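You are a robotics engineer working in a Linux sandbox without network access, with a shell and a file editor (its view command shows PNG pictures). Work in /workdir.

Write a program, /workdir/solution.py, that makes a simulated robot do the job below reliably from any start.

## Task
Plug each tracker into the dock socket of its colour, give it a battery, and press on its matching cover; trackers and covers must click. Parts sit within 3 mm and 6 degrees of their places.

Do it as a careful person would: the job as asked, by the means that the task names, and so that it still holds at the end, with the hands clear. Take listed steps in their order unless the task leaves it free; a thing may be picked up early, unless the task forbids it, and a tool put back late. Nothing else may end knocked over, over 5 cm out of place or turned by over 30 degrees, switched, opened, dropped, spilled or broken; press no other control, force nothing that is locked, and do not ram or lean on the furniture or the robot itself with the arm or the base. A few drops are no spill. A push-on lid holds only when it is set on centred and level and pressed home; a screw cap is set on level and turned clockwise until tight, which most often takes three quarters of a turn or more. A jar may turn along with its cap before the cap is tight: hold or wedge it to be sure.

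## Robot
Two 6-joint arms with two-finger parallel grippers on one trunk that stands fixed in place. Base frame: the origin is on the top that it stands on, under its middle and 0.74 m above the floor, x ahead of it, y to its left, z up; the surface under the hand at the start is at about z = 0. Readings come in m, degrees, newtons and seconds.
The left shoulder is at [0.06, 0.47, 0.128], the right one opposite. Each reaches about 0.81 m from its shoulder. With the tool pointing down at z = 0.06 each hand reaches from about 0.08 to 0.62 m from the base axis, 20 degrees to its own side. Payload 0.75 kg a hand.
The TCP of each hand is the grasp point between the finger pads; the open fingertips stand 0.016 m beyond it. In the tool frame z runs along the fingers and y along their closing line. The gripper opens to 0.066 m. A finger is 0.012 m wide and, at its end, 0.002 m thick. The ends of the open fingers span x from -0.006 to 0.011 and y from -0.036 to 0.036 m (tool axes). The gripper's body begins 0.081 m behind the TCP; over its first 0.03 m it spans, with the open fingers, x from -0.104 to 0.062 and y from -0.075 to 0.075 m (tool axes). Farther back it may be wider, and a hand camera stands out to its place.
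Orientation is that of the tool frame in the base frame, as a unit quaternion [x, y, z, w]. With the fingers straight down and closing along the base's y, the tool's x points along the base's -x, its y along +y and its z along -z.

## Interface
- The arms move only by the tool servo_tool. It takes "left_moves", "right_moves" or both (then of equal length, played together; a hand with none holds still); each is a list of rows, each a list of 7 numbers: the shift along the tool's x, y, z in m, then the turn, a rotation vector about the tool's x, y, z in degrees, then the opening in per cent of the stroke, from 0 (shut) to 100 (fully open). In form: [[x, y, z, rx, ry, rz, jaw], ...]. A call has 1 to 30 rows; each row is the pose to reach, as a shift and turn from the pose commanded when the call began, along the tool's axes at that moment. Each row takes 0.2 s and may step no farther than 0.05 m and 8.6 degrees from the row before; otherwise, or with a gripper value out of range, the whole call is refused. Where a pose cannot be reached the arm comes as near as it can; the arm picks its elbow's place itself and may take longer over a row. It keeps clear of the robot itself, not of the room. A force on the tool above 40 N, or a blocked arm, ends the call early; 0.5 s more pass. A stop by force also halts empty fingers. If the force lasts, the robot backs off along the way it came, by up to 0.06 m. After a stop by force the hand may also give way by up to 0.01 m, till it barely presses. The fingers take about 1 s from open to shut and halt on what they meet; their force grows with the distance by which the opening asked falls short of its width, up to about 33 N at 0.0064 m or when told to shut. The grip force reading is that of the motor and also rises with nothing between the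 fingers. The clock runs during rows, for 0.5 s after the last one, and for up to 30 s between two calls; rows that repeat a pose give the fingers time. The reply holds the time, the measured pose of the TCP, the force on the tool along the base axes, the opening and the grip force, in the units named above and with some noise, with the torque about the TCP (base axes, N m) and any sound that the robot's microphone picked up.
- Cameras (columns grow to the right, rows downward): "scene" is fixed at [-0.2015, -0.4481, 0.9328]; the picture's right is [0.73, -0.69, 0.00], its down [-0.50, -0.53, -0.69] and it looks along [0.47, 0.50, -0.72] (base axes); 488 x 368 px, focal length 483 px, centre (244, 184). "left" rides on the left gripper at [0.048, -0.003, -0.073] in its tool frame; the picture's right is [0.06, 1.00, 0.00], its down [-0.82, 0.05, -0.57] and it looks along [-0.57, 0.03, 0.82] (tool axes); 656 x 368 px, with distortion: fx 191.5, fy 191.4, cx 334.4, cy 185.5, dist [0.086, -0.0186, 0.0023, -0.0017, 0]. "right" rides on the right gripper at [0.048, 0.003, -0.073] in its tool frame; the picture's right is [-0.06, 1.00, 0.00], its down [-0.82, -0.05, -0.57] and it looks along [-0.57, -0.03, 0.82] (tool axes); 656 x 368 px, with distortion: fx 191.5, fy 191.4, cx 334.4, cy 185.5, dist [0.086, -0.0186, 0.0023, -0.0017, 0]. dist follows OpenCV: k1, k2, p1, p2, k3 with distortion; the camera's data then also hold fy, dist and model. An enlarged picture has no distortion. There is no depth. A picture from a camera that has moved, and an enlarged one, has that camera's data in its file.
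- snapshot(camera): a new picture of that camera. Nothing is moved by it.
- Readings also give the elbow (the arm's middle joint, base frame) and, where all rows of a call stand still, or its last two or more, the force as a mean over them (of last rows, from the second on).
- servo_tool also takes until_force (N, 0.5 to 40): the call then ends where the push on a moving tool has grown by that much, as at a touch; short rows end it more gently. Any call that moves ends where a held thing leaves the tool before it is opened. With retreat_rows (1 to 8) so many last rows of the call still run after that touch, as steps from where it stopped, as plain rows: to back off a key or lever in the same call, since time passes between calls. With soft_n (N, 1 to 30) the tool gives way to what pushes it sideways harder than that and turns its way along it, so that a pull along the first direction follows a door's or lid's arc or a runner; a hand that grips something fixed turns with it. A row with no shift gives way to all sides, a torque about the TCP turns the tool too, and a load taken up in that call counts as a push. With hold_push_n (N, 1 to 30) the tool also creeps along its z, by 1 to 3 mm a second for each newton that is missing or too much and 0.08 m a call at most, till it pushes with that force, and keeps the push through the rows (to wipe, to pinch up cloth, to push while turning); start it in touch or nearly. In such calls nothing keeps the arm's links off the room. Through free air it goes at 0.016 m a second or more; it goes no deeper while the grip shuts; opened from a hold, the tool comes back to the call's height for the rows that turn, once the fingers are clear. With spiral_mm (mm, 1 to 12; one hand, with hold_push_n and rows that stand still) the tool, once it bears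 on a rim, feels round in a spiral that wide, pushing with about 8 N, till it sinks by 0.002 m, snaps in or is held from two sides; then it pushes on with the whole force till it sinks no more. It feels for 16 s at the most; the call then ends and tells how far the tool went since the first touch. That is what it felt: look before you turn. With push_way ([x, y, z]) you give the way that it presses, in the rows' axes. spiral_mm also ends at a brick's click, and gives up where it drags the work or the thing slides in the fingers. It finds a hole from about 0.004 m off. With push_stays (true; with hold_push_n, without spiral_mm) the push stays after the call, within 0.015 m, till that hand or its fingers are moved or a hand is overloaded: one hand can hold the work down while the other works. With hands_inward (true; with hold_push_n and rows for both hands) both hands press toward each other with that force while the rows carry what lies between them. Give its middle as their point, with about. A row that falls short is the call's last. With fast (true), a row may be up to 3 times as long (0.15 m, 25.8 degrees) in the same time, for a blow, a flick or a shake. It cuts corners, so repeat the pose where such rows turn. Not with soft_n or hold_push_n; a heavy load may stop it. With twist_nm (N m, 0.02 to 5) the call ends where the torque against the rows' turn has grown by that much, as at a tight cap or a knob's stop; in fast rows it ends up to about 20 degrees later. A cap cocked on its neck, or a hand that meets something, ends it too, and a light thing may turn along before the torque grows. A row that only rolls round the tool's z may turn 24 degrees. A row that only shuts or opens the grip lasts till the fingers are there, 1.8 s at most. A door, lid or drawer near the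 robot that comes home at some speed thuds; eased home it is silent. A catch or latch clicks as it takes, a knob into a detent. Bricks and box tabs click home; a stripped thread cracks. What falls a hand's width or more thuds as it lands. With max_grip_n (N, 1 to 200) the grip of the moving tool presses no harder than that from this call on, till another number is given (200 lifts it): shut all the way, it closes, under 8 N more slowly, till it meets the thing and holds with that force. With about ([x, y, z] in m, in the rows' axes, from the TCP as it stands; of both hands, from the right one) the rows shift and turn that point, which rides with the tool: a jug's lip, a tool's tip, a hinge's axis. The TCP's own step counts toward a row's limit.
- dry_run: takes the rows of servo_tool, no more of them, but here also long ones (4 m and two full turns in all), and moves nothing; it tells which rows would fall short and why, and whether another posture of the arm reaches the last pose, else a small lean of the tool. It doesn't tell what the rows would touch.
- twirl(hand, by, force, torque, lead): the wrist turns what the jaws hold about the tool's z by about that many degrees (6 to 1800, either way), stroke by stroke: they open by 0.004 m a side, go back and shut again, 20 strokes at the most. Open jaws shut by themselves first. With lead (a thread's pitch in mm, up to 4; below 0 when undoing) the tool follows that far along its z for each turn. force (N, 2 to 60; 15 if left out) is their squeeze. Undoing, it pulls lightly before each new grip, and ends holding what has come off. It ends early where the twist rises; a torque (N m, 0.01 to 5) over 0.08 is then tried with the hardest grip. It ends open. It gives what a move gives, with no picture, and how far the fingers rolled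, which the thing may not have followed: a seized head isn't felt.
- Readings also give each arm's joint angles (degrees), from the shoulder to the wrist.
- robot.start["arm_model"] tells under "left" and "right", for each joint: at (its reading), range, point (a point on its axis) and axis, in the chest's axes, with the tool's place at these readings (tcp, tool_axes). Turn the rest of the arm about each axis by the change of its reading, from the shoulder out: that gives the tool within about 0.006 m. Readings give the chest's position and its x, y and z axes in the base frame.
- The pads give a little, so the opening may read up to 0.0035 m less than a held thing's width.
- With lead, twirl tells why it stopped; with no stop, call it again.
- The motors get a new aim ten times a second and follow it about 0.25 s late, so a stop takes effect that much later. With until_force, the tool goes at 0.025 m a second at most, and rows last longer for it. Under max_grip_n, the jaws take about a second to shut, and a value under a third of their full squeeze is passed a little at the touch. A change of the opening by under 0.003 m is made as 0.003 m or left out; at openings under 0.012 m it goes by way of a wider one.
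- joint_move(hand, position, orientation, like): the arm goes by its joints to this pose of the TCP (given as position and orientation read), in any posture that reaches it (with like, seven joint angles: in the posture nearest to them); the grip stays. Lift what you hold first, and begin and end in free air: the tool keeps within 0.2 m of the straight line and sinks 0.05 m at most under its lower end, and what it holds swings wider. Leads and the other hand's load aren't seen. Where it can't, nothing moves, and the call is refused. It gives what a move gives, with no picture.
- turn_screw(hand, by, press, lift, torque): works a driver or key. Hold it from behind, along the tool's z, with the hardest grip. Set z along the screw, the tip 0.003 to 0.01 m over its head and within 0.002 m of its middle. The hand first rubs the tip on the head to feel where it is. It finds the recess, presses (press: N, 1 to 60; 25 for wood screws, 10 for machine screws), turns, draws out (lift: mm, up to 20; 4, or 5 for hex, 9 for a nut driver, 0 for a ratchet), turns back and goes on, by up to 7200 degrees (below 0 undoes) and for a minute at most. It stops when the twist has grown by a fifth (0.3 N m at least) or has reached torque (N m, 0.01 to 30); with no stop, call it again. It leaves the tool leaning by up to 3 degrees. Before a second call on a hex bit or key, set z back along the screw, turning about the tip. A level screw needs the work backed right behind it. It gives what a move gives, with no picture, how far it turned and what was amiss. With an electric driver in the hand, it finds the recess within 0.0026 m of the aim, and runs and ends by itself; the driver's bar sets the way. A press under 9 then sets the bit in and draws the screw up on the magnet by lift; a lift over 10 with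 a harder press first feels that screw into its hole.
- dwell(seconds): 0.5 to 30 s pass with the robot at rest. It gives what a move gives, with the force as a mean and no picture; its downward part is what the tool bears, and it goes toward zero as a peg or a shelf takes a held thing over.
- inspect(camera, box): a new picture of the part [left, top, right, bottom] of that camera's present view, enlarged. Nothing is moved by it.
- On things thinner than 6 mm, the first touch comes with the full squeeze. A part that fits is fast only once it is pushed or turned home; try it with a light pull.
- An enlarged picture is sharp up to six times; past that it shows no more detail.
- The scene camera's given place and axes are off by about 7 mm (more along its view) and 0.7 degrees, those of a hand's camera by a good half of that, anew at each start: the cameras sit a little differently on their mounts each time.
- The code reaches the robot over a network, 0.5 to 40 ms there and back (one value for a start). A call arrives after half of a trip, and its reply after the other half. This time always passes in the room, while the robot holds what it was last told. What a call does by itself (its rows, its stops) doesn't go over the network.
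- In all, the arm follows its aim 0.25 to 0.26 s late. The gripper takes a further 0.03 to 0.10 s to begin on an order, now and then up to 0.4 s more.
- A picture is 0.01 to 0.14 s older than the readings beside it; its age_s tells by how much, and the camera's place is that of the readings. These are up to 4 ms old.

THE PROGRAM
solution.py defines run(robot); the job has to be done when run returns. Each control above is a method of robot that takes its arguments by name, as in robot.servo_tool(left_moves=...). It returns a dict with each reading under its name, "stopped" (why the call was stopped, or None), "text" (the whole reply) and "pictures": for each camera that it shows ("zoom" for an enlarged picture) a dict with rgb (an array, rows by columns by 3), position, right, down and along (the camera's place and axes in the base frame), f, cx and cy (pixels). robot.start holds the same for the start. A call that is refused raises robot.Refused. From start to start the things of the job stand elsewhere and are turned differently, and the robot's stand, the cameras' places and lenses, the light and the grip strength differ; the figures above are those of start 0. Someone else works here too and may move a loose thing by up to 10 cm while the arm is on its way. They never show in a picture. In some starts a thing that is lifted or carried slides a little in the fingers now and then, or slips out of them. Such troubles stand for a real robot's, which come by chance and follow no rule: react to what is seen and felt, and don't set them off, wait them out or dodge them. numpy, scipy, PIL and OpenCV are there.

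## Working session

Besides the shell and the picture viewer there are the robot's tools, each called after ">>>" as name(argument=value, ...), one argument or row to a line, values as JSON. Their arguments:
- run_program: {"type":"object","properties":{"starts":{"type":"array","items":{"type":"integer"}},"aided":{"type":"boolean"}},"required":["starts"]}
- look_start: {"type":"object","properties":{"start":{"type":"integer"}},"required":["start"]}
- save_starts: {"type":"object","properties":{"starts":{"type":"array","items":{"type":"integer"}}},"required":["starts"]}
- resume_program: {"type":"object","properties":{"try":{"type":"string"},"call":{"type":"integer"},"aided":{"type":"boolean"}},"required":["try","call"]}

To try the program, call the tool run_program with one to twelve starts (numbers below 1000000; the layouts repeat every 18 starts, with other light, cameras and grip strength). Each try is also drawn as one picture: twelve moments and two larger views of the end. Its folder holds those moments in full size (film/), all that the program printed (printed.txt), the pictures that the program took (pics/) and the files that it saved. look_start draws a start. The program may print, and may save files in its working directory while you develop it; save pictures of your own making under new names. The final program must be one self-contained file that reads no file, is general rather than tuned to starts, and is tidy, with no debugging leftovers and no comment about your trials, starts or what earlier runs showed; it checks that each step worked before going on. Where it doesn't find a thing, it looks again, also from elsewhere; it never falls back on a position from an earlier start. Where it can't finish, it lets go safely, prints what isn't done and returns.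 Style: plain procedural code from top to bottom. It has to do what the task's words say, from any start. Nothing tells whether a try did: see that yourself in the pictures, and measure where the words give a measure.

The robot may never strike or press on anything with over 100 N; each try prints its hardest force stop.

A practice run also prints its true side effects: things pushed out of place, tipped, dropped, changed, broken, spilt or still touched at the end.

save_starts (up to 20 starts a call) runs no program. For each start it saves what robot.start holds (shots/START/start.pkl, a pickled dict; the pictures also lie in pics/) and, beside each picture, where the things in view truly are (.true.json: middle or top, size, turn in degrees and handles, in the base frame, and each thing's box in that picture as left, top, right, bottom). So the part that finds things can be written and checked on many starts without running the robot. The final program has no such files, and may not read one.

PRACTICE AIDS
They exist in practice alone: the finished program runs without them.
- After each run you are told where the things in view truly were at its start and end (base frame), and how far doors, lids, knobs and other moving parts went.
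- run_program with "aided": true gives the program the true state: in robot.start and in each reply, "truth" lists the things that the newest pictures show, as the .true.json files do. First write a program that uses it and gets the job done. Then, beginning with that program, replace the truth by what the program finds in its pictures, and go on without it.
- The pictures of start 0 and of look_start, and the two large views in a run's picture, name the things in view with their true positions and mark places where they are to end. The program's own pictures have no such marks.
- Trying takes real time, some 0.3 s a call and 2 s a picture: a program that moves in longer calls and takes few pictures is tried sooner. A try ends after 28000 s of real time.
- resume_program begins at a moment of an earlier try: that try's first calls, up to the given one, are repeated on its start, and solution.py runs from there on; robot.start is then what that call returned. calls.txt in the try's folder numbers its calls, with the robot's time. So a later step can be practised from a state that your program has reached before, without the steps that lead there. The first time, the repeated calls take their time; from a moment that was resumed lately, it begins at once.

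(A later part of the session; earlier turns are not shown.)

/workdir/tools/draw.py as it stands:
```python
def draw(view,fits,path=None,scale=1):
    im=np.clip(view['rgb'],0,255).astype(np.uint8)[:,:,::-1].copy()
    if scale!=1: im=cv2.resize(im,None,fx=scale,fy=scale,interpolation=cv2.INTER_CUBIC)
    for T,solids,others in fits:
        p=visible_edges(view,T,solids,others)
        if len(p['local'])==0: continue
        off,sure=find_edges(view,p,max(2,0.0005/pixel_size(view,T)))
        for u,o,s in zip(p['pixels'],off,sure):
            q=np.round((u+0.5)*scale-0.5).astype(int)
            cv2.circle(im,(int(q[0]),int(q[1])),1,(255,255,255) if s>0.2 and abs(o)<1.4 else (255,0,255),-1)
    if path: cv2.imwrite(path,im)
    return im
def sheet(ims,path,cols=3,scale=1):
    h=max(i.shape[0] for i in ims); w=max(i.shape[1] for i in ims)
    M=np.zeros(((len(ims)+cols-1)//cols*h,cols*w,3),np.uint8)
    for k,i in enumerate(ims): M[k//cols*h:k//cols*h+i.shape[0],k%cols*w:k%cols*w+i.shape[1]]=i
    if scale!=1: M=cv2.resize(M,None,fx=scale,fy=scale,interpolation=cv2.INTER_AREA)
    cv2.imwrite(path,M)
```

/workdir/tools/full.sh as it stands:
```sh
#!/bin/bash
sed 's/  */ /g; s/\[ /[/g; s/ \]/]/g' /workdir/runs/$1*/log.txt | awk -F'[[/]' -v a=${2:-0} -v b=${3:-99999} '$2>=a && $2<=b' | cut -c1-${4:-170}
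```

View /workdir/view/b.png

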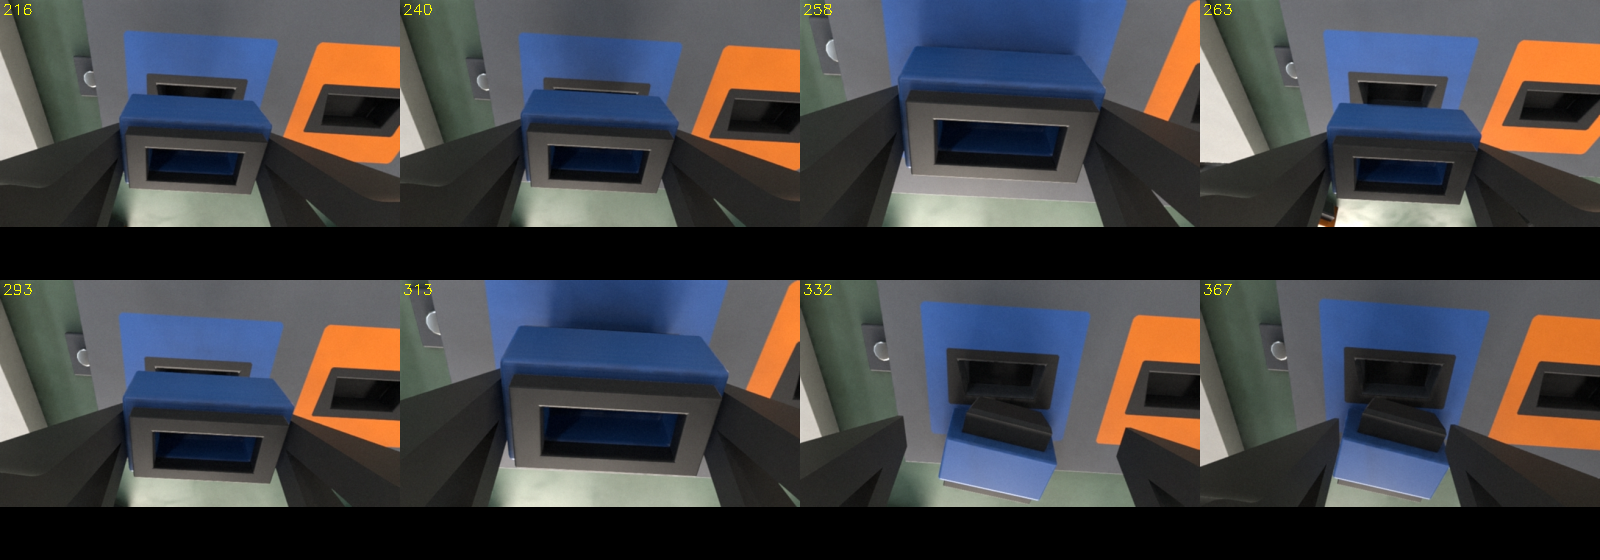

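View /workdir/view/c.png

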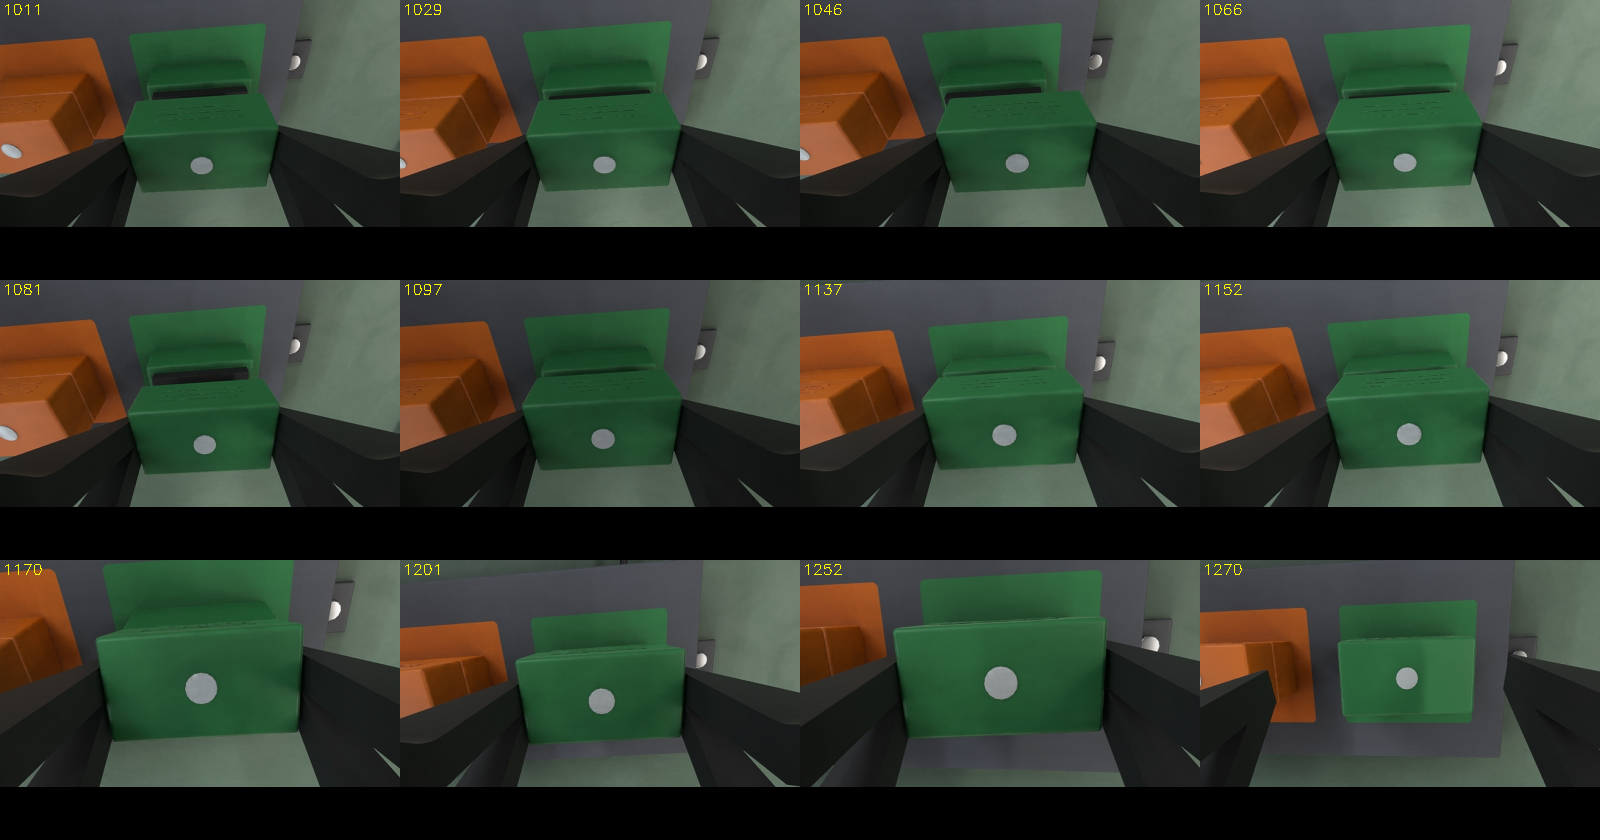

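>>> run_program(
  starts=[1007,1009,1014,1015,1016,1017,1018,1019,1020,1021],
)

```text
start 1007: the program ran to its end; ended at 995 s after 962 calls; force stops 0; side effects: none; picture: runs/031_start1007/film.png
truly, at the start (base frame, m): backup battery middle [0.348, -0.247, 0.016], turned 81.0 degrees; backup battery middle [0.186, -0.277, 0.016], turned 137.0 degrees; backup battery middle [0.212, -0.23, 0.016], turned -171.0 degrees; blue tracker middle [0.115, 0.113, 0.014], turned 123.0 degrees; blue tracker cover middle [0.436, 0.335, 0.013], turned 35.0 degrees; orange tracker middle [0.162, 0.26, 0.014], turned -105.0 degrees; orange tracker cover middle [0.363, 0.086, 0.013], turned -81.0 degrees; green tracker middle [0.173, -0.089, 0.014], turned -121.0 degrees; green tracker cover middle [0.082, 0.3, 0.013], turned 123.0 degrees; tracker holder middle [0.23, 0.176, 0.011], turned -92.0 degrees; leaflet middle [0.526, 0.017, 0.133], turned -81.0 degrees; battery holder middle [0.285, -0.35, 0.01], turned -90.0 degrees
truly, at the end (base frame, m): backup battery middle [0.285, 0.035, 0.062], turned -89.0 degrees; blue tracker middle [0.285, 0.035, 0.043], turned -90.0 degrees; blue tracker cover middle [0.285, 0.035, 0.071], turned -90.0 degrees; orange tracker middle [0.285, -0.05, 0.043], turned -90.0 degrees; orange tracker cover middle [0.285, -0.05, 0.071], turned 90.0 degrees; green tracker middle [0.285, -0.135, 0.043], turned -90.0 degrees; green tracker cover middle [0.285, -0.135, 0.071], turned -90.0 degrees; battery holder middle [0.285, -0.35, 0.01], turned -90.0 degrees; tracker holder middle [0.23, 0.176, 0.011], turned -92.0 degrees
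All three trackers are plugged in, with battery and cover.

start 1009: the program ran to its end; ended at 1338 s after 1370 calls; force stops 0; side effects: none; picture: runs/031_start1009/film.png
truly, at the start (base frame, m): backup battery middle [0.18, -0.295, 0.016], turned -22.0 degrees; backup battery middle [0.119, -0.079, 0.016], turned 164.0 degrees; backup battery middle [0.242, -0.426, 0.016], turned 80.0 degrees; blue tracker middle [0.479, 0.148, 0.014], turned -99.0 degrees; blue tracker cover middle [0.476, 0.216, 0.013], turned -28.0 degrees; orange tracker middle [0.194, 0.111, 0.014], turned -122.0 degrees; orange tracker cover middle [0.392, 0.284, 0.013], turned -113.0 degrees; green tracker middle [0.185, -0.116, 0.014], turned -33.0 degrees; tracker holder middle [0.325, 0.177, 0.011], turned -89.0 degrees; leaflet middle [0.596, -0.131, 0.133], turned -86.0 degrees; battery holder middle [0.335, -0.35, 0.01], turned -90.0 degrees
truly, at the end (base frame, m): blue tracker middle [0.335, 0.035, 0.043], turned -90.0 degrees; blue tracker cover middle [0.335, 0.035, 0.071], turned 90.0 degrees; orange tracker middle [0.335, -0.05, 0.043], turned -90.0 degrees; orange tracker cover middle [0.335, -0.05, 0.071], turned 90.0 degrees; green tracker middle [0.335, -0.135, 0.043], turned -90.0 degrees; green tracker cover middle [0.335, -0.135, 0.071], turned 90.0 degrees; battery holder middle [0.335, -0.35, 0.01], turned -90.0 degrees; tracker holder middle [0.325, 0.177, 0.011], turned -89.0 degrees
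truly, parts that move: ticket machine cover turns from 0 (shut) to 105 (open) degrees: -0 at the start, -0 to -0 on the way, -0 at the end
All three trackers are plugged in, with battery and cover.

start 1014: the program ran to its end; ended at 1191 s after 1195 calls; force stops 0; side effects: none; picture: runs/031_start1014/film.png
truly, at the start (base frame, m): backup battery middle [0.405, -0.237, 0.016], turned -149.0 degrees; backup battery middle [0.327, -0.211, 0.016], turned -178.0 degrees; backup battery middle [0.203, -0.15, 0.016], turned 141.0 degrees; blue tracker middle [0.18, -0.017, 0.014], turned 18.0 degrees; blue tracker cover middle [0.118, 0.129, 0.013], turned -123.0 degrees; orange tracker middle [0.431, 0.324, 0.014], turned -157.0 degrees; orange tracker cover middle [0.079, 0.227, 0.013], turned -113.0 degrees; green tracker middle [0.366, 0.375, 0.014], turned -101.0 degrees; green tracker cover middle [0.408, 0.014, 0.013], turned 149.0 degrees; tracker holder middle [0.285, 0.235, 0.011], turned -90.0 degrees; battery holder middle [0.285, -0.3, 0.01], turned -90.0 degrees; leaflet middle [0.569, 0.023, 0.133], turned -91.0 degrees
truly, at the end (base frame, m): backup battery middle [0.285, 0.085, 0.062], turned 90.0 degrees; backup battery middle [0.285, -0.085, 0.062], turned 90.0 degrees; blue tracker middle [0.285, 0.085, 0.043], turned -89.0 degrees; blue tracker cover middle [0.285, 0.085, 0.071], turned 90.0 degrees; orange tracker middle [0.285, 0.0, 0.043], turned -90.0 degrees; orange tracker cover middle [0.285, 0.0, 0.071], turned 90.0 degrees; green tracker middle [0.285, -0.085, 0.043], turned -90.0 degrees; green tracker cover middle [0.285, -0.085, 0.071], turned -90.0 degrees; battery holder middle [0.285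, -0.3, 0.01], turned -90.0 degrees; tracker holder middle [0.285, 0.235, 0.011], turned -90.0 degrees
truly, parts that move: monitor arm turns from -25 (shut) to 20 (open) degrees: -0 at the start, -0 to -0 on the way, -0 at the end
All three trackers are plugged in, with battery and cover.

start 1015: the program ran to its end; ended at 927 s after 935 calls; force stops 0; side effects: none; picture: runs/031_start1015/film.png
truly, at the start (base frame, m): backup battery middle [0.478, -0.311, 0.016], turned -173.0 degrees; backup battery middle [0.408, -0.293, 0.016], turned -124.0 degrees; backup battery middle [0.339, -0.219, 0.016], turned 85.0 degrees; blue tracker middle [0.423, 0.349, 0.014], turned -76.0 degrees; blue tracker cover middle [0.28, 0.43, 0.013], turned -112.0 degrees; orange tracker middle [0.409, 0.052, 0.014], turned 109.0 degrees; orange tracker cover middle [0.356, 0.306, 0.013], turned -75.0 degrees; green tracker middle [0.204, 0.38, 0.014], turned 65.0 degrees; green tracker cover middle [0.56, 0.256, 0.013], turned -3.0 degrees; tracker holder middle [0.285, 0.185, 0.011], turned -90.0 degrees; leaflet middle [0.553, -0.037, 0.133], turned -90.0 degrees; battery holder middle [0.285, -0.35, 0.01], turned -90.0 degrees
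truly, at the end (base frame, m): blue tracker middle [0.285, 0.035, 0.043], turned -90.0 degrees; blue tracker cover middle [0.285, 0.035, 0.071], turned 90.0 degrees; orange tracker middle [0.285, -0.05, 0.043], turned -90.0 degrees; orange tracker cover middle [0.285, -0.05, 0.071], turned -90.0 degrees; green tracker middle [0.285, -0.135, 0.043], turned -90.0 degrees; green tracker cover middle [0.285, -0.135, 0.071], turned -90.0 degrees; battery holder middle [0.285, -0.35, 0.01], turned -90.0 degrees; tracker holder middle [0.285, 0.185, 0.011], turned -90.0 degrees; ticket machine cover middle [0.008, 0.83, 0.242], turned to -0.0 degrees (shut 0.0, open 105.0)
truly, parts that move: ticket machine cover turns from 0 (shut) to 105 (open) degrees: -0 at the start, -0 to -0 on the way, -0 at the end; monitor arm turns from -25 (shut) to 20 (open) degrees: -0 at the start, -0 to -0 on the way, -0 at the end
All three trackers are plugged in, with battery and cover.

start 1016: the program ran to its end; ended at 1149 s after 1164 calls; force stops 2, the hardest at 40 N; side effects: none; picture: runs/031_start1016/film.png
truly, at the start (base frame, m): backup battery middle [0.412, -0.217, 0.016], turned -118.0 degrees; backup battery middle [0.139, -0.199, 0.016], turned -102.0 degrees; backup battery middle [0.297, -0.375, 0.016], turned 13.0 degrees; blue tracker middle [0.222, 0.479, 0.014], turned -142.0 degrees; blue tracker cover middle [0.381, 0.16, 0.013], turned -78.0 degrees; orange tracker middle [0.206, -0.008, 0.014], turned 89.0 degrees; orange tracker cover middle [0.437, 0.503, 0.013], turned -145.0 degrees; green tracker middle [0.438, 0.009, 0.014], turned -125.0 degrees; green tracker cover middle [0.206, 0.393, 0.013], turned 126.0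 degrees; tracker holder middle [0.285, 0.285, 0.011], turned -90.0 degrees; battery holder middle [0.285, -0.25, 0.01], turned -90.0 degrees; leaflet middle [0.577, 0.134, 0.133], turned -90.0 degrees
truly, at the end (base frame, m): backup battery middle [0.285, 0.135, 0.062], turned 90.0 degrees; blue tracker middle [0.285, 0.135, 0.043], turned -90.0 degrees; blue tracker cover middle [0.285, 0.135, 0.071], turned 90.0 degrees; orange tracker middle [0.285, 0.05, 0.043], turned -90.0 degrees; orange tracker cover middle [0.285, 0.05, 0.071], turned 89.0 degrees; green tracker middle [0.285, -0.035, 0.043], turned -90.0 degrees; green tracker cover middle [0.285, -0.035, 0.071], turned 90.0 degrees; tracker holder middle [0.285, 0.285, 0.011], turned -90.0 degrees; battery holder middle [0.285, -0.25, 0.01], turned -90.0 degrees
All three trackers are plugged in, with battery and cover.

start 1017: the program ran to its end; ended at 833 s after 837 calls; force stops 0; side effects: none; picture: runs/031_start1017/film.png
truly, at the start (base frame, m): backup battery middle [0.106, -0.076, 0.016], turned 133.0 degrees; backup battery middle [0.349, -0.383, 0.016], turned 71.0 degrees; backup battery middle [0.247, -0.231, 0.016], turned 145.0 degrees; blue tracker middle [0.379, 0.221, 0.014], turned -168.0 degrees; blue tracker cover middle [0.321, 0.075, 0.013], turned 166.0 degrees; orange tracker middle [0.229, 0.17, 0.014], turned -178.0 degrees; orange tracker cover middle [0.207, 0.415, 0.013], turned -66.0 degrees; green tracker middle [0.354, 0.144, 0.014], turned -14.0 degrees; green tracker cover middle [0.048, 0.257, 0.013], turned -34.0 degrees; leaflet middle [0.526, -0.065, 0.133], turned -90.0 degrees; tracker holder middle [0.232, 0.238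, 0.011], turned -93.0 degrees; battery holder middle [0.235, -0.3, 0.01], turned -90.0 degrees
truly, at the end (base frame, m): blue tracker middle [0.235, 0.085, 0.043], turned -90.0 degrees; blue tracker cover middle [0.235, 0.085, 0.071], turned 90.0 degrees; orange tracker middle [0.235, 0.0, 0.043], turned -90.0 degrees; orange tracker cover middle [0.235, 0.0, 0.071], turned 90.0 degrees; green tracker middle [0.235, -0.085, 0.043], turned -90.0 degrees; green tracker cover middle [0.235, -0.085, 0.071], turned 90.0 degrees; battery holder middle [0.235, -0.3, 0.01], turned -90.0 degrees; tracker holder middle [0.232, 0.239, 0.011], turned -93.0 degrees
truly, parts that move: monitor arm turns from -25 (shut) to 20 (open) degrees: -0 at the start, -0 to -0 on the way, -0 at the end
All three trackers are plugged in, with battery and cover.

start 1018: the program ran to its end; ended at 1049 s after 1034 calls; force stops 1, the hardest at 40 N; side effects: none; picture: runs/031_start1018/film.png
truly, at the start (base frame, m): backup battery middle [0.302, -0.412, 0.016], turned 130.0 degrees; backup battery middle [0.258, -0.226, 0.016], turned -135.0 degrees; backup battery middle [0.394, -0.15, 0.016], turned 44.0 degrees; blue tracker middle [0.204, 0.399, 0.014], turned 17.0 degrees; blue tracker cover middle [0.296, 0.378, 0.013], turned -1.0 degrees; orange tracker middle [0.477, 0.249, 0.014], turned -101.0 degrees; orange tracker cover middle [0.165, 0.099, 0.013], turned 29.0 degrees; green tracker middle [0.188, -0.001, 0.014], turned 146.0 degrees; green tracker cover middle [0.226, 0.105, 0.013], turned 92.0 degrees; tracker holder middle [0.348, 0.237, 0.011], turned -104.0 degrees; battery holder middle [0.335, -0.3, 0.01], turned -90.0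 degrees; leaflet middle [0.614, -0.041, 0.133], turned -90.0 degrees
truly, at the end (base frame, m): backup battery middle [0.335, -0.001, 0.062], turned 90.0 degrees; backup battery middle [0.335, -0.085, 0.062], turned 91.0 degrees; blue tracker middle [0.335, 0.085, 0.043], turned -90.0 degrees; blue tracker cover middle [0.335, 0.085, 0.071], turned -90.0 degrees; orange tracker middle [0.335, 0.0, 0.043], turned -90.0 degrees; orange tracker cover middle [0.335, 0.0, 0.071], turned -90.0 degrees; green tracker middle [0.335, -0.085, 0.043], turned -90.0 degrees; green tracker cover middle [0.335, -0.085, 0.071], turned -89.0 degrees; battery holder middle [0.335, -0.3, 0.01], turned -90.0 degrees; tracker holder middle [0.347, 0.238, 0.011], turned -104.0 degrees
All three trackers are plugged in, with battery and cover.

start 1019: the program ran to its end; ended at 905 s after 958 calls; force stops 0; side effects: none; picture: runs/031_start1019/film.png
truly, at the start (base frame, m): backup battery middle [0.32, -0.261, 0.016], turned -167.0 degrees; backup battery middle [0.361, -0.033, 0.016], turned 121.0 degrees; backup battery middle [0.436, -0.23, 0.016], turned -93.0 degrees; blue tracker middle [0.438, 0.119, 0.014], turned -7.0 degrees; blue tracker cover middle [0.436, 0.282, 0.013], turned 65.0 degrees; orange tracker middle [0.132, 0.203, 0.014], turned -53.0 degrees; orange tracker cover middle [0.333, 0.369, 0.013], turned 177.0 degrees; green tracker middle [0.146, -0.046, 0.014], turned 71.0 degrees; green tracker cover middle [0.14, 0.031, 0.013], turned 168.0 degrees; tracker holder middle [0.285, 0.185, 0.011], turned -90.0 degrees; leaflet middle [0.579, -0.038, 0.133], turned -89.0 degrees; battery holder middle [0.285, -0.35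, 0.01], turned -90.0 degrees
truly, at the end (base frame, m): backup battery middle [0.285, 0.035, 0.062], turned -90.0 degrees; backup battery middle [0.285, -0.135, 0.062], turned -90.0 degrees; blue tracker middle [0.285, 0.035, 0.043], turned -90.0 degrees; blue tracker cover middle [0.285, 0.035, 0.071], turned -90.0 degrees; orange tracker middle [0.285, -0.05, 0.043], turned -90.0 degrees; orange tracker cover middle [0.285, -0.05, 0.071], turned 90.0 degrees; green tracker middle [0.285, -0.135, 0.043], turned -90.0 degrees; green tracker cover middle [0.285, -0.135, 0.071], turned -90.0 degrees; battery holder middle [0.285, -0.35, 0.01], turned -90.0 degrees; tracker holder middle [0.285, 0.185, 0.011], turned -90.0 degrees
truly, parts that move: ticket machine cover turns from 0 (shut) to 105 (open) degrees: -0 at the start, -0 to -0 on the way, -0 at the end
All three trackers are plugged in, with battery and cover.

start 1020: the program ran to its end; ended at 898 s after 927 calls; force stops 0; side effects: none; picture: runs/031_start1020/film.png
truly, at the start (base frame, m): backup battery middle [0.185, -0.23, 0.016], turned 38.0 degrees; backup battery middle [0.23, -0.156, 0.016], turned -48.0 degrees; backup battery middle [0.355, -0.233, 0.016], turned -147.0 degrees; blue tracker middle [0.177, 0.284, 0.014], turned -32.0 degrees; blue tracker cover middle [0.472, 0.357, 0.013], turned 69.0 degrees; orange tracker middle [0.427, 0.064, 0.014], turned 67.0 degrees; orange tracker cover middle [0.044, 0.241, 0.013], turned 163.0 degrees; green tracker middle [0.173, 0.024, 0.014], turned -99.0 degrees; green tracker cover middle [0.257, 0.336, 0.013], turned -103.0 degrees; tracker holder middle [0.335, 0.235, 0.011], turned -90.0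 degrees; leaflet middle [0.581, -0.008, 0.133], turned -89.0 degrees; battery holder middle [0.335, -0.3, 0.01], turned -90.0 degrees
truly, at the end (base frame, m): backup battery middle [0.335, 0.0, 0.062], turned 90.0 degrees; blue tracker middle [0.335, 0.085, 0.043], turned -90.0 degrees; blue tracker cover middle [0.335, 0.085, 0.071], turned -90.0 degrees; orange tracker middle [0.335, 0.0, 0.043], turned -90.0 degrees; orange tracker cover middle [0.335, 0.0, 0.071], turned -90.0 degrees; green tracker middle [0.335, -0.085, 0.043], turned -90.0 degrees; green tracker cover middle [0.335, -0.085, 0.071], turned 90.0 degrees; battery holder middle [0.335, -0.3, 0.01], turned -90.0 degrees; tracker holder middle [0.335, 0.235, 0.011], turned -90.0 degrees
All three trackers are plugged in, with battery and cover.

start 1021: the program ran to its end; ended at 1030 s after 1061 calls; force stops 0; side effects: none; picture: runs/031_start1021/film.png
truly, at the start (base frame, m): backup battery middle [0.419, -0.357, 0.016], turned -46.0 degrees; backup battery middle [0.339, -0.127, 0.016], turned 16.0 degrees; backup battery middle [0.463, -0.241, 0.016], turned 114.0 degrees; blue tracker middle [0.136, 0.326, 0.014], turned -164.0 degrees; blue tracker cover middle [0.507, 0.333, 0.013], turned -112.0 degrees; orange tracker middle [0.356, 0.21, 0.014], turned 53.0 degrees; orange tracker cover middle [0.385, 0.041, 0.013], turned -127.0 degrees; green tracker middle [0.183, 0.185, 0.014], turned 46.0 degrees; green tracker cover middle [0.167, 0.013, 0.013], turned 93.0 degrees; battery holder middle [0.285, -0.25, 0.01], turned -90.0 degrees; tracker holder middle [0.285, 0.285, 0.011], turned -90.0 degrees; leaflet middle [0.574, 0.05, 0.133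], turned -90.0 degrees
truly, at the end (base frame, m): backup battery middle [0.285, 0.049, 0.062], turned 90.0 degrees; backup battery middle [0.285, -0.035, 0.062], turned -90.0 degrees; backup battery middle [0.285, 0.135, 0.062], turned -90.0 degrees; blue tracker middle [0.285, 0.135, 0.043], turned -90.0 degrees; blue tracker cover middle [0.285, 0.135, 0.071], turned 90.0 degrees; orange tracker middle [0.285, 0.05, 0.043], turned -90.0 degrees; orange tracker cover middle [0.285, 0.05, 0.071], turned 90.0 degrees; green tracker middle [0.285, -0.035, 0.043], turned -90.0 degrees; green tracker cover middle [0.285, -0.035, 0.071], turned -90.0 degrees; tracker holder middle [0.285, 0.285, 0.011], turned -90.0 degrees; battery holder middle [0.285, -0.25, 0.01], turned -90.0 degrees
truly, parts that move: monitor arm turns from -25 (shut) to 20 (open) degrees: -0 at the start, -0 to -0 on the way, -0 at the end
All three trackers are plugged in, with battery and cover.
```

```bash
cd /workdir && cp -r src backup/src_031 && cat tools/sum.sh && for r in runs/031_*; do echo "$r miss:$(grep -c ' miss ' $r/log.txt) stands:$(grep -c 'stands at' $r/log.txt) felt:$(grep -c 'felt to' $r/log.txt) pick:$(grep -c 'PICK' $r/log.txt) seated:$(grep -c ' seated' $r/log.txt) tap:$(grep -c ' tap ' $r/log.txt) lost:$(grep -c LOST $r/log.txt) clicks:$(grep -c -i 'click\|snap' $r/log.txt)"; done
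```

```text
#!/bin/bash
# sum.sh NNN : one line of event counts for each try of a run
for d in /workdir/runs/$1_*/; do f=$d/log.txt
c(){ grep -c "$1" $f; }
echo "$(basename $d) $(tail -1 $f | cut -c1-40) picks $(c PICK) stands $(c 'stands at') spiral $(c 'felt to') taps $(c ' tap ') lost $(c LOST) badgrasp $(c 'BAD GRASP') short $(c SHORT) noroute $(c 'NO ROUTE') noplan $(c 'NO PLAN') fstop $(c 'passed its limit') seated $(c '  seated') | $(tail -1 $d/printed.txt | cut -c1-50)"
done
runs/031_start1007 miss:25 stands:8 felt:5 pick:16 seated:9 tap:4 lost:0 clicks:6
runs/031_start1009 miss:33 stands:9 felt:2 pick:17 seated:13 tap:8 lost:0 clicks:6
runs/031_start1014 miss:36 stands:10 felt:8 pick:15 seated:10 tap:5 lost:0 clicks:6
runs/031_start1015 miss:23 stands:6 felt:2 pick:16 seated:9 tap:3 lost:0 clicks:6
runs/031_start1016 miss:30 stands:8 felt:5 pick:17 seated:9 tap:6 lost:0 clicks:6
runs/031_start1017 miss:20 stands:6 felt:3 pick:14 seated:9 tap:3 lost:0 clicks:6
runs/031_start1018 miss:24 stands:6 felt:6 pick:16 seated:9 tap:3 lost:0 clicks:6
runs/031_start1019 miss:27 stands:7 felt:3 pick:13 seated:9 tap:5 lost:0 clicks:6
runs/031_start1020 miss:22 stands:6 felt:4 pick:16 seated:9 tap:4 lost:0 clicks:6
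runs/031_start1021 miss:25 stands:6 felt:2 pick:17 seated:9 tap:4 lost:0 clicks:6
```

```bash
cd /workdir && tools/full.sh 031_start1009 205 345 150 | grep -v "settle\|lower\|down" | head -70
```

```text
[208/54] stands at [0.2 -0.5 0.6 -0.4 0.4 -0.2]
[209/55] grip tra bl [344. 36. 30.] up(0, 0, 1) a0.71 r0.94 v0.93 m1031 ok [2.6 -1.1 5.2 0.3 10.4 0.] 0.0493
[209/55] entered? [2.1 1.4 -4.6 -0.4 -10. -0.4]
[214/56] grip tra bl [334. 35. 56.] up(0, 0, 1) a0.78 r0.97 v0.96 m999 ok [-5.5 -1.3 4.5 0.3 -6.5 0.3] 0.0493
[214/56] seat [0. 0.5 -0.3 -0. 0.1 -0.] 0.97 794
[214/56] miss [9.2 -0.6 -5.3] 6.7
[229/57] grip tra bl [341. 36. 50.] up(0, 0, 1) a0.81 r0.96 v0.96 m1632 ok [0.1 -0.1 -0. 0.1 0.2 0.1] 0.0493
[229/57] seat [-0.2 0.8 -0.3 0.1 -0. -0.] 0.95 559
[229/57] miss [0.5 -1.8 0.4] 0.2
[236/58] grip tra bl [341. 34. 50.] up(0, 0, 1) a0.78 r0.97 v0.96 m1590 ok [0. 0.5 -0. 0. -0. -0.] 0.0493
[236/58] seat [0.1 0.7 -0.4 0.1 0. -0.] 0.96 566
[236/58] miss [0.8 0. 0.4] 0.3
[250/58] stands at [0.4 -0.2 2.1 -0.4 -0.3 0.4]
[251/59] grip tra bl [344. 35. 38.] up(0, 0, 1) a0.80 r0.95 v0.95 m1265 ok [2.1 -0.5 -1.7 0. 2.5 0.] 0.0493
[251/59] entered? [2. 1. 3.7 -0.4 -2.9 0.3]
[253/59] press [0.4 -0.5 -0.1 -0.2 -0.2 -0.] [7.6 -12.2 20.2] 0
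[255/59] press [0.3 -0.4 0. -0.4 -0.5 -0.] [6.7 -10.5 22.4] 0
[257/59] press [1. -1.2 0.1 -0.8 -0.7 0.] [5.7 -9.4 25.7] 0
[259/59] press [1.9 -2.4 -0.9 -1.2 -0.9 0.] [6.4 -10.5 28.2] 0
[261/59] press [2.1 -2.6 -1.2 -1.3 -1.1 0.] [5.5 -10.8 30.9] 0
[267/60] seated tra bl [343. 33. 31.] up(0, 0, 1) a0.10 r0.72 v1.00 m-152 POOR [1.2 -0.5 -4. 0. 0.7 -0.1]
[292/60] press [0. 0.2 -3.4 -0.1 -0. 0.] [2.6 -5.1 6.3] 0
[294/60] press [-0.4 1.1 -8.5 0. -0. 0.1] [3.5 -5.1 5.8] 0
[296/60] press [-0.2 0.7 -11.9 -0.1 -0. 0.1] [2.4 -4.7 5.7] 0
[298/60] press [-0.2 0.7 -16.5 -0.1 -0. 0.1] [2.7 -4. 6.1] 0
[303/61] seated tra bl [342. 34. 39.] up(0, 0, 1) a0.27 r0.62 v1.00 m-258 POOR [0.1 0.5 4. -1.8 0.2 -2.4]
[324/61] press [0.4 -0.4 -9.7 0. 0. 0.] [2.7 -3.9 7.] 0
[326/61] press [0.2 -0.2 -20.3 0. 0. 0.] [3.3 -4.4 6.8] 0
[331/62] seated tra bl [343. 34. 30.] up(0, 0, 1) a0.12 r0.74 v1.00 m-141 POOR [1.5 -0.1 -5.1 0.1 0.7 -0.]
```

```bash
cd /workdir && tools/full.sh 031_start1009 150 209 150 | grep -v "settle\|lower\|down" | tail -24; cat tools/show.py; cat src/c_vision.py
```

```text
[163/46] PICK tracker blue left [0.28 0.32] (0, 0, 1) w 0.05 lean 0.0 cost 0.0
[168/47] recognise tra bl [280. 319. 13.] up(0, 0, 1) a0.91 r0.97 v1.00 m2321 ok [2321, 2013, 1059, 917, 856, 836, 821, 2321] [0.5 1.2 1. 0.5 -0.3 0.3
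[170/49] tilted bat ye [376. 275. 6.] up(0, 1, 0) a0.03 r0.88 v0.27 m58 POOR | bat ye [376. 308. 8.] up(0, 1, 0) a0.03 r0.82 v0.30 m64 POOR [-0.2 32.6
[170/49] recognise bat ye [376. 275. 6.] up(0, 1, 0) a0.03 r0.88 v0.27 m58 POOR [50, 58, 58, 56, 40, 38, 31] 
[175/50] close tra bl [280. 319. 12.] up(0, 0, 1) a0.88 r0.98 v1.00 m2305 ok [0.1 -0.3 -0.6 -0.3 -0.4 0.2]
[185/51] grip tra bl [279. 319. 63.] up(0, 0, 1) a0.87 r0.96 v0.90 m2232 ok [0.3 0.4 0. 0.1 0.1 -0.2] 0.0493
[185/51] deliver 0 [0.34 0.03 0.04] 0.0
[188/52] grip tra bl [340. 35. 80.] up(0, 0, 1) a0.87 r0.94 v0.90 m1200 ok [-0.1 -0. 0.7 -0.3 0.5 -0.2] 0.0493
[191/53] grip tra bl [339. 35. 58.] up(0, 0, 1) a0.86 r0.93 v0.90 m1414 ok [0.1 0.1 -0.1 0. 0. -0.] 0.0493
[191/53] seat [-0.2 0.6 -1. 0. 0. -0.] 0.99 736
[191/53] miss [2.8 -0.7 -8.1] 0.2
[196/54] grip tra bl [341. 35. 50.] up(0, 0, 1) a0.79 r0.95 v0.90 m1332 ok [-0.2 0.1 0.2 -0.3 -0.1 -0.2] 0.0493
[196/54] seat [0. 0.7 -0.3 0.1 -0. -0.] 0.99 521
[196/54] miss [0.7 -0. 0.4] 0.7
[208/54] stands at [0.2 -0.5 0.6 -0.4 0.4 -0.2]
[209/55] grip tra bl [344. 36. 30.] up(0, 0, 1) a0.71 r0.94 v0.93 m1031 ok [2.6 -1.1 5.2 0.3 10.4 0.] 0.0493
[209/55] entered? [2.1 1.4 -4.6 -0.4 -10. -0.4]
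"""show.py run cols scale idx... : overlay fits of kept views"""
exec(open('/workdir/tools/dev.py').read());load(globals());exec(open('/workdir/tools/draw.py').read())
d=state(sys.argv[1]);V=d['views']
if len(sys.argv)==2: print(' '.join(f"{i}:{v['tag']}" for i,v in enumerate(V)));sys.exit()
ims=[]
for i in sys.argv[4:]:
    v=V[int(i)];v['rgb']=v['rgb'].astype(np.float32);im=draw(v,v.get('fits',[]));cv2.putText(im,f"{i} {v['tag']}",(4,16),0,.6,(0,255,255),1);ims.append(im)
sheet(ims,'/workdir/view/a.png',int(sys.argv[2]),float(sys.argv[3]))


# ---------------------------------------------------------------- pictures

HUES = {"orange": (4, 38), "yellow": (38, 70), "green": (92, 168), "blue": (185, 240)}


def soft(x):
    return 1.0 / (1.0 + np.exp(-np.clip(x, -30, 30)))


def likeness(rgb, paint):
    """How well colours (last axis) agree with a paint, from 0 to 1."""
    red, green, blue = np.moveaxis(rgb, -1, 0)
    bright = np.maximum(np.maximum(red, green), blue)
    saturation = (bright - np.minimum(np.minimum(red, green), blue)) / (bright + 6)
    hue = np.degrees(np.arctan2(np.sqrt(3) * (green - blue), 2 * red - green - blue)) % 360
    vivid = soft((saturation - np.clip(0.37 - 0.0009 * bright, 0.19, 0.31)) / 0.016) * soft((bright - 34) / 3)
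    low, high = HUES.get(paint, HUES["green"])
    tinted = soft((hue - low) / 1.5) * soft((high - hue) / 1.5)
    if paint in HUES:
        return vivid * tinted
    table = (1 - vivid) * tinted * soft((saturation - 0.1) / 0.012) * soft((bright - 45) / 4)
    plain = 1 - vivid - table
    return {"table": table, "plain": plain, "grey": plain * soft((bright - 90) / 8), "light": plain * soft((bright - 105) / 8),
            "dark": plain * soft((105 - bright) / 8), "shell": soft((0.31 - saturation) / 0.02) * soft((bright - 50) / 5)}[paint]


def view_of(picture, tint=1.0):
    axes = np.column_stack([picture["right"], picture["down"], picture["along"]])
    return {"T": pose(picture["position"], Rotation.from_matrix(axes).as_matrix()), "f": picture["f"],
            "middle": np.array([picture["cx"], picture["cy"]]) - 0.5,
            "rgb": cv2.GaussianBlur((picture["rgb"] * tint).astype(np.float32), (0, 0), 0.7), "fingers": []}


def project(view, points):
    p = (np.asarray(points) - view["T"][:3, 3]) @ view["T"][:3, :3]
    return view["middle"] + view["f"] * p[..., :2] / np.maximum(p[..., 2:], 0.005)


def rays_of(view, pixels):
    flat = (np.asarray(pixels) - view["middle"]) / view["f"]
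    return np.concatenate([flat, np.ones_like(flat[..., :1])], -1) @ view["T"][:3, :3].T


def on_level(view, pixels, z):
    """Where the rays through these pixels meet the level z."""
    rays = rays_of(view, pixels)
    return view["T"][:3, 3] + rays * (z - view["T"][2, 3]) / np.minimum(rays[..., 2:], -0.02)


def inside(view, pixels, margin=0):
    rows, columns = view["rgb"].shape[:2]
    return ((pixels >= margin) & (pixels <= np.array([columns, rows]) - 1 - margin)).all(-1)


def colours_at(view, pixels):
    pixels = pixels.astype(np.float32)
    return cv2.remap(view["rgb"], pixels[..., 0], pixels[..., 1], cv2.INTER_LINEAR, borderMode=cv2.BORDER_REPLICATE)


def pixel_size(view, T):
    return max(float((T[:3, 3] - view["T"][:3, 3]) @ view["T"][:3, 2]), 0.04) / view["f"]


def visible_edges(view, T, solids, others):
    """Points on the model's visible edges, with their normal in the picture and the paints on both sides."""
    edges = np.vstack([s["edges"] for s in solids])
    sizes = np.linalg.norm(edges[:, 1] - edges[:, 0], axis=1)
    step = max(2.0 * pixel_size(view, T), sizes.sum() / 4000)
    counts = (sizes / step).astype(int)
    edge = np.repeat(np.arange(len(edges)), counts)
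    share = (np.arange(counts.sum()) - np.repeat(np.cumsum(counts) - counts, counts) + 1.0) / (counts[edge] + 1.0)
    way = (edges[:, 1] - edges[:, 0])[edge]
    local = edges[edge, 0] + way * share[:, None]
    depth = apply(inverse(view["T"]) @ T, local)[:, 2]
    pixels = project(view, apply(T, local))
    along = project(view, apply(T, local + way / sizes[edge, None] * step)) - pixels
    stride = np.linalg.norm(along, axis=1)
    keep = inside(view, pixels, 3) & (depth > 0.02) & (stride > 0.25 * step * view["f"] / np.maximum(depth, 0.02))
    local, pixels, depth, edge, share = local[keep], pixels[keep], depth[keep], edge[keep], share[keep]
    normal = along[keep][:, ::-1] * [1, -1] / stride[keep, None]
    bodies = [(T, solids)] + list(others) + view["fingers"]
    paints = np.array([s["paint"] for _, group in bodies for s in group] + ["other"])
    sides = []
    for offset in (-0.1, 0.1, -2.0, 2.0):
        sides.append(first_hit(bodies, view["T"][:3, 3], rays_of(view, pixels + offset * normal)))
    (a, face_a, depth_a), (b, face_b, depth_b) = sides[:2]
    slack = 0.0004 + 1.2 * depth / view["f"]
    own_a = (a >= 0) & (a < len(solids)) & (np.abs(depth_a - depth) < slack)
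    own_b = (b >= 0) & (b < len(solids)) & (np.abs(depth_b - depth) < slack)
    keep = (own_a | own_b) & (np.minimum(depth_a, depth_b) > depth - slack) & ((a != b) | (face_a != face_b))
    paint_a, paint_b = paints[sides[2][0]], paints[sides[3][0]]
    keep &= ~np.isin(paint_a, ("hidden", "slot")) & ~np.isin(paint_b, ("hidden", "slot"))
    keep &= (paint_a == paints[a]) & (paint_b == paints[b]) | (paint_a == paint_b)
    keep &= (paint_a != paint_b) | np.isin(paint_a, COLOURS) & (a == b) & (paint_a == paints[a])
    keep &= np.isin(paint_a, COLOURS + ("yellow",)) | np.isin(paint_b, COLOURS + ("yellow",)) \
        | own_a & (paint_a != "plain") | own_b & (paint_b != "plain")
    return {"local": local[keep], "pixels": pixels[keep], "normal": normal[keep], "edge": edge[keep],
            "share": share[keep], "a": paint_a[keep], "b": paint_b[keep]}


def side_likeness(own, facing, paint, facing_paint):
    """How well the colours on one side of an edge fit the paint that the model has there."""
    if paint == "dark":
        return soft((115 - own.max(-1)) / 8) * np.maximum(likeness(own, paint), soft((facing.max(-1) - own.max(-1) - 10) / 4))
    if paint not in ("other", "plain"):
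        return likeness(own, paint)
    if facing_paint == "dark":
        return np.maximum(soft((own.max(-1) - facing.max(-1) - 14) / 4), likeness(own, "table") * likeness(facing, "dark"))
    if facing_paint == "grey":
        return likeness(own, "table")
    if facing_paint in ("light", "shell"):
        return soft((np.abs(own - facing).max(-1) - 18) / 4)
    return 1.0 - likeness(own, facing_paint)


def find_edges(view, points, reach):
    """Seeks each edge point along its normal; gives the offsets in pixels and how sure each one is."""
    reach = int(np.ceil(reach))
    steps = np.arange(-reach - 3, reach + 4)
    line = points["pixels"][:, None] + steps[None, :, None] * points["normal"][:, None]
    profile = colours_at(view, line)
    slope = np.linalg.norm(profile[:, 2:] - profile[:, :-2], axis=-1) / 2
    before, middle, after = slope[:, 1:-3], slope[:, 2:-2], slope[:, 3:-1]
    rgb_a, rgb_b = profile[:, 1:-5], profile[:, 5:-1]
    score = (middle >= before) * (middle > after) * inside(view, line[:, 3:-3], 2) * middle / (middle + 4.0)
    for a, b in set(zip(points["a"], points["b"])):
        rows = (points["a"] == a) & (points["b"] == b)
        score[rows] *= side_likeness(rgb_a[rows], rgb_b[rows], a, b) * side_likeness(rgb_b[rows], rgb_a[rows], b, a)
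        if a == b:
            score[rows] *= soft((np.abs(profile[rows, :-6] - profile[rows, 6:]).max(-1) - 12) / 3)
    best = (score * np.exp(-0.5 * (steps[3:-3] / (1.2 * reach)) ** 2)).argmax(1)
    pick = np.arange(len(best)), best
    bend = np.minimum(before[pick] - 2 * middle[pick] + after[pick], -1e-6)
    return steps[3:-3][best] + np.clip(0.5 * (before[pick] - after[pick]) / bend, -0.5, 0.5), score[pick]


def fit(view, guess, solids, others=(), reach=0.006, slack=(0.02, 10.0), start=None, axes=np.eye(3)):
    """Moves a model until its edges lie on those of the picture.

    slack tells how far the pose may be from the guess (m and degrees, one number or one for each of the axes).
    Gives the pose, the share of the edges that agree and their number.
    """
    T = (guess if start is None else start).copy()
    stiffness = np.concatenate([1 / np.broadcast_to(slack[0], 3), 1 / np.radians(np.broadcast_to(slack[1], 3))])
    frame = np.kron(np.eye(2), axes)
    prior = frame * stiffness ** 2 @ frame.T
    size = pixel_size(view, T)
    width = float(np.clip(reach / size, 3, 45))
    final = max(2.0, 0.0005 / size)
    widths = [max(width * 0.62 ** k, final) for k in range(2 + int(np.log(max(width / final, 1)) / 0.47))]
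    agree, count = 0.0, 0
    for width in widths[:1] + widths + [final]:
        points = visible_edges(view, T, solids, others)
        count = len(points["local"])
        if count < 12:
            return T, 0.0, 0
        offset, sure = find_edges(view, points, width)
        target = points["pixels"] + offset[:, None] * points["normal"]
        trust = np.where(sure > 0.2, sure, 0) * np.where(points["a"] == points["b"], 0.3, 1.0)
        for _ in range(4):
            world = apply(T, points["local"])
            miss = ((target - project(view, world)) * points["normal"]).sum(1)
            p = apply(inverse(view["T"]), world)
            n = points["normal"]
            g = np.column_stack([n, -(n * p[:, :2]).sum(1) / p[:, 2]]) * view["f"] / p[:, 2:] @ view["T"][:3, :3].T
            J = np.hstack([g, np.cross(world - T[:3, 3], g)])
            noise = max(0.3 * width, 0.5)
            weight = trust / (1 + (miss / noise) ** 2) ** 2 / noise ** 2 * min(1.0, 100 / count)
            back = np.concatenate([guess[:3, 3] - T[:3, 3], np.radians(turn_of(guess[:3, :3] @ T[:3, :3].T))])
            step = np.linalg.solve((J.T * weight) @ J + prior, J.T @ (weight * miss) + prior @ back)
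            T = pose(T[:3, 3] + step[:3], turn(np.degrees(step[3:])) @ T[:3, :3])
        outline = points["a"] != points["b"]
        agree = float(((trust > 0) & (np.abs(miss) < 0.7 * final))[outline].mean()) if outline.any() else 0.0
    return T, agree, count
```

```bash
cd /workdir && python3 tools/show.py 031_start1009 3 0.8 51 54 55 56 58 59; tools/full.sh 031_start1009 196 209 150 | grep "lower"; tools/full.sh 031_start1009 236 251 150 | grep "lower"
```

```text
[198/54] lower -1.0 11.2 [2.5 -6.1 5.3]
[200/54] lower 0.4 9.8 [-3.7 4.9 5.6]
[202/54] lower 3.2 9.8 [-0.1 -0.8 10.]
[204/54] lower 0.8 4.6 [2.4 -5.5 6.5]
[206/54] lower 0.9 1.9 [2.7 -6. 5.6]
[208/54] lower 1.5 -0.3 [2.7 -5.4 8.1]
[238/58] lower 0.3 12.5 [1.6 -4. 6.4]
[240/58] lower -0.2 9.2 [1.9 -5.3 6.1]
[242/58] lower -1.0 5.3 [-2. 1.6 3.7]
[244/58] lower -0.5 3.0 [0.8 -1.5 5.5]
[246/58] lower 0.7 1.4 [1.7 -3.6 5.7]
[248/58] lower 3.1 1.0 [10.9 -15.9 14.4]
[250/58] lower 6.0 1.2 [8.8 -14.6 17.1]
```

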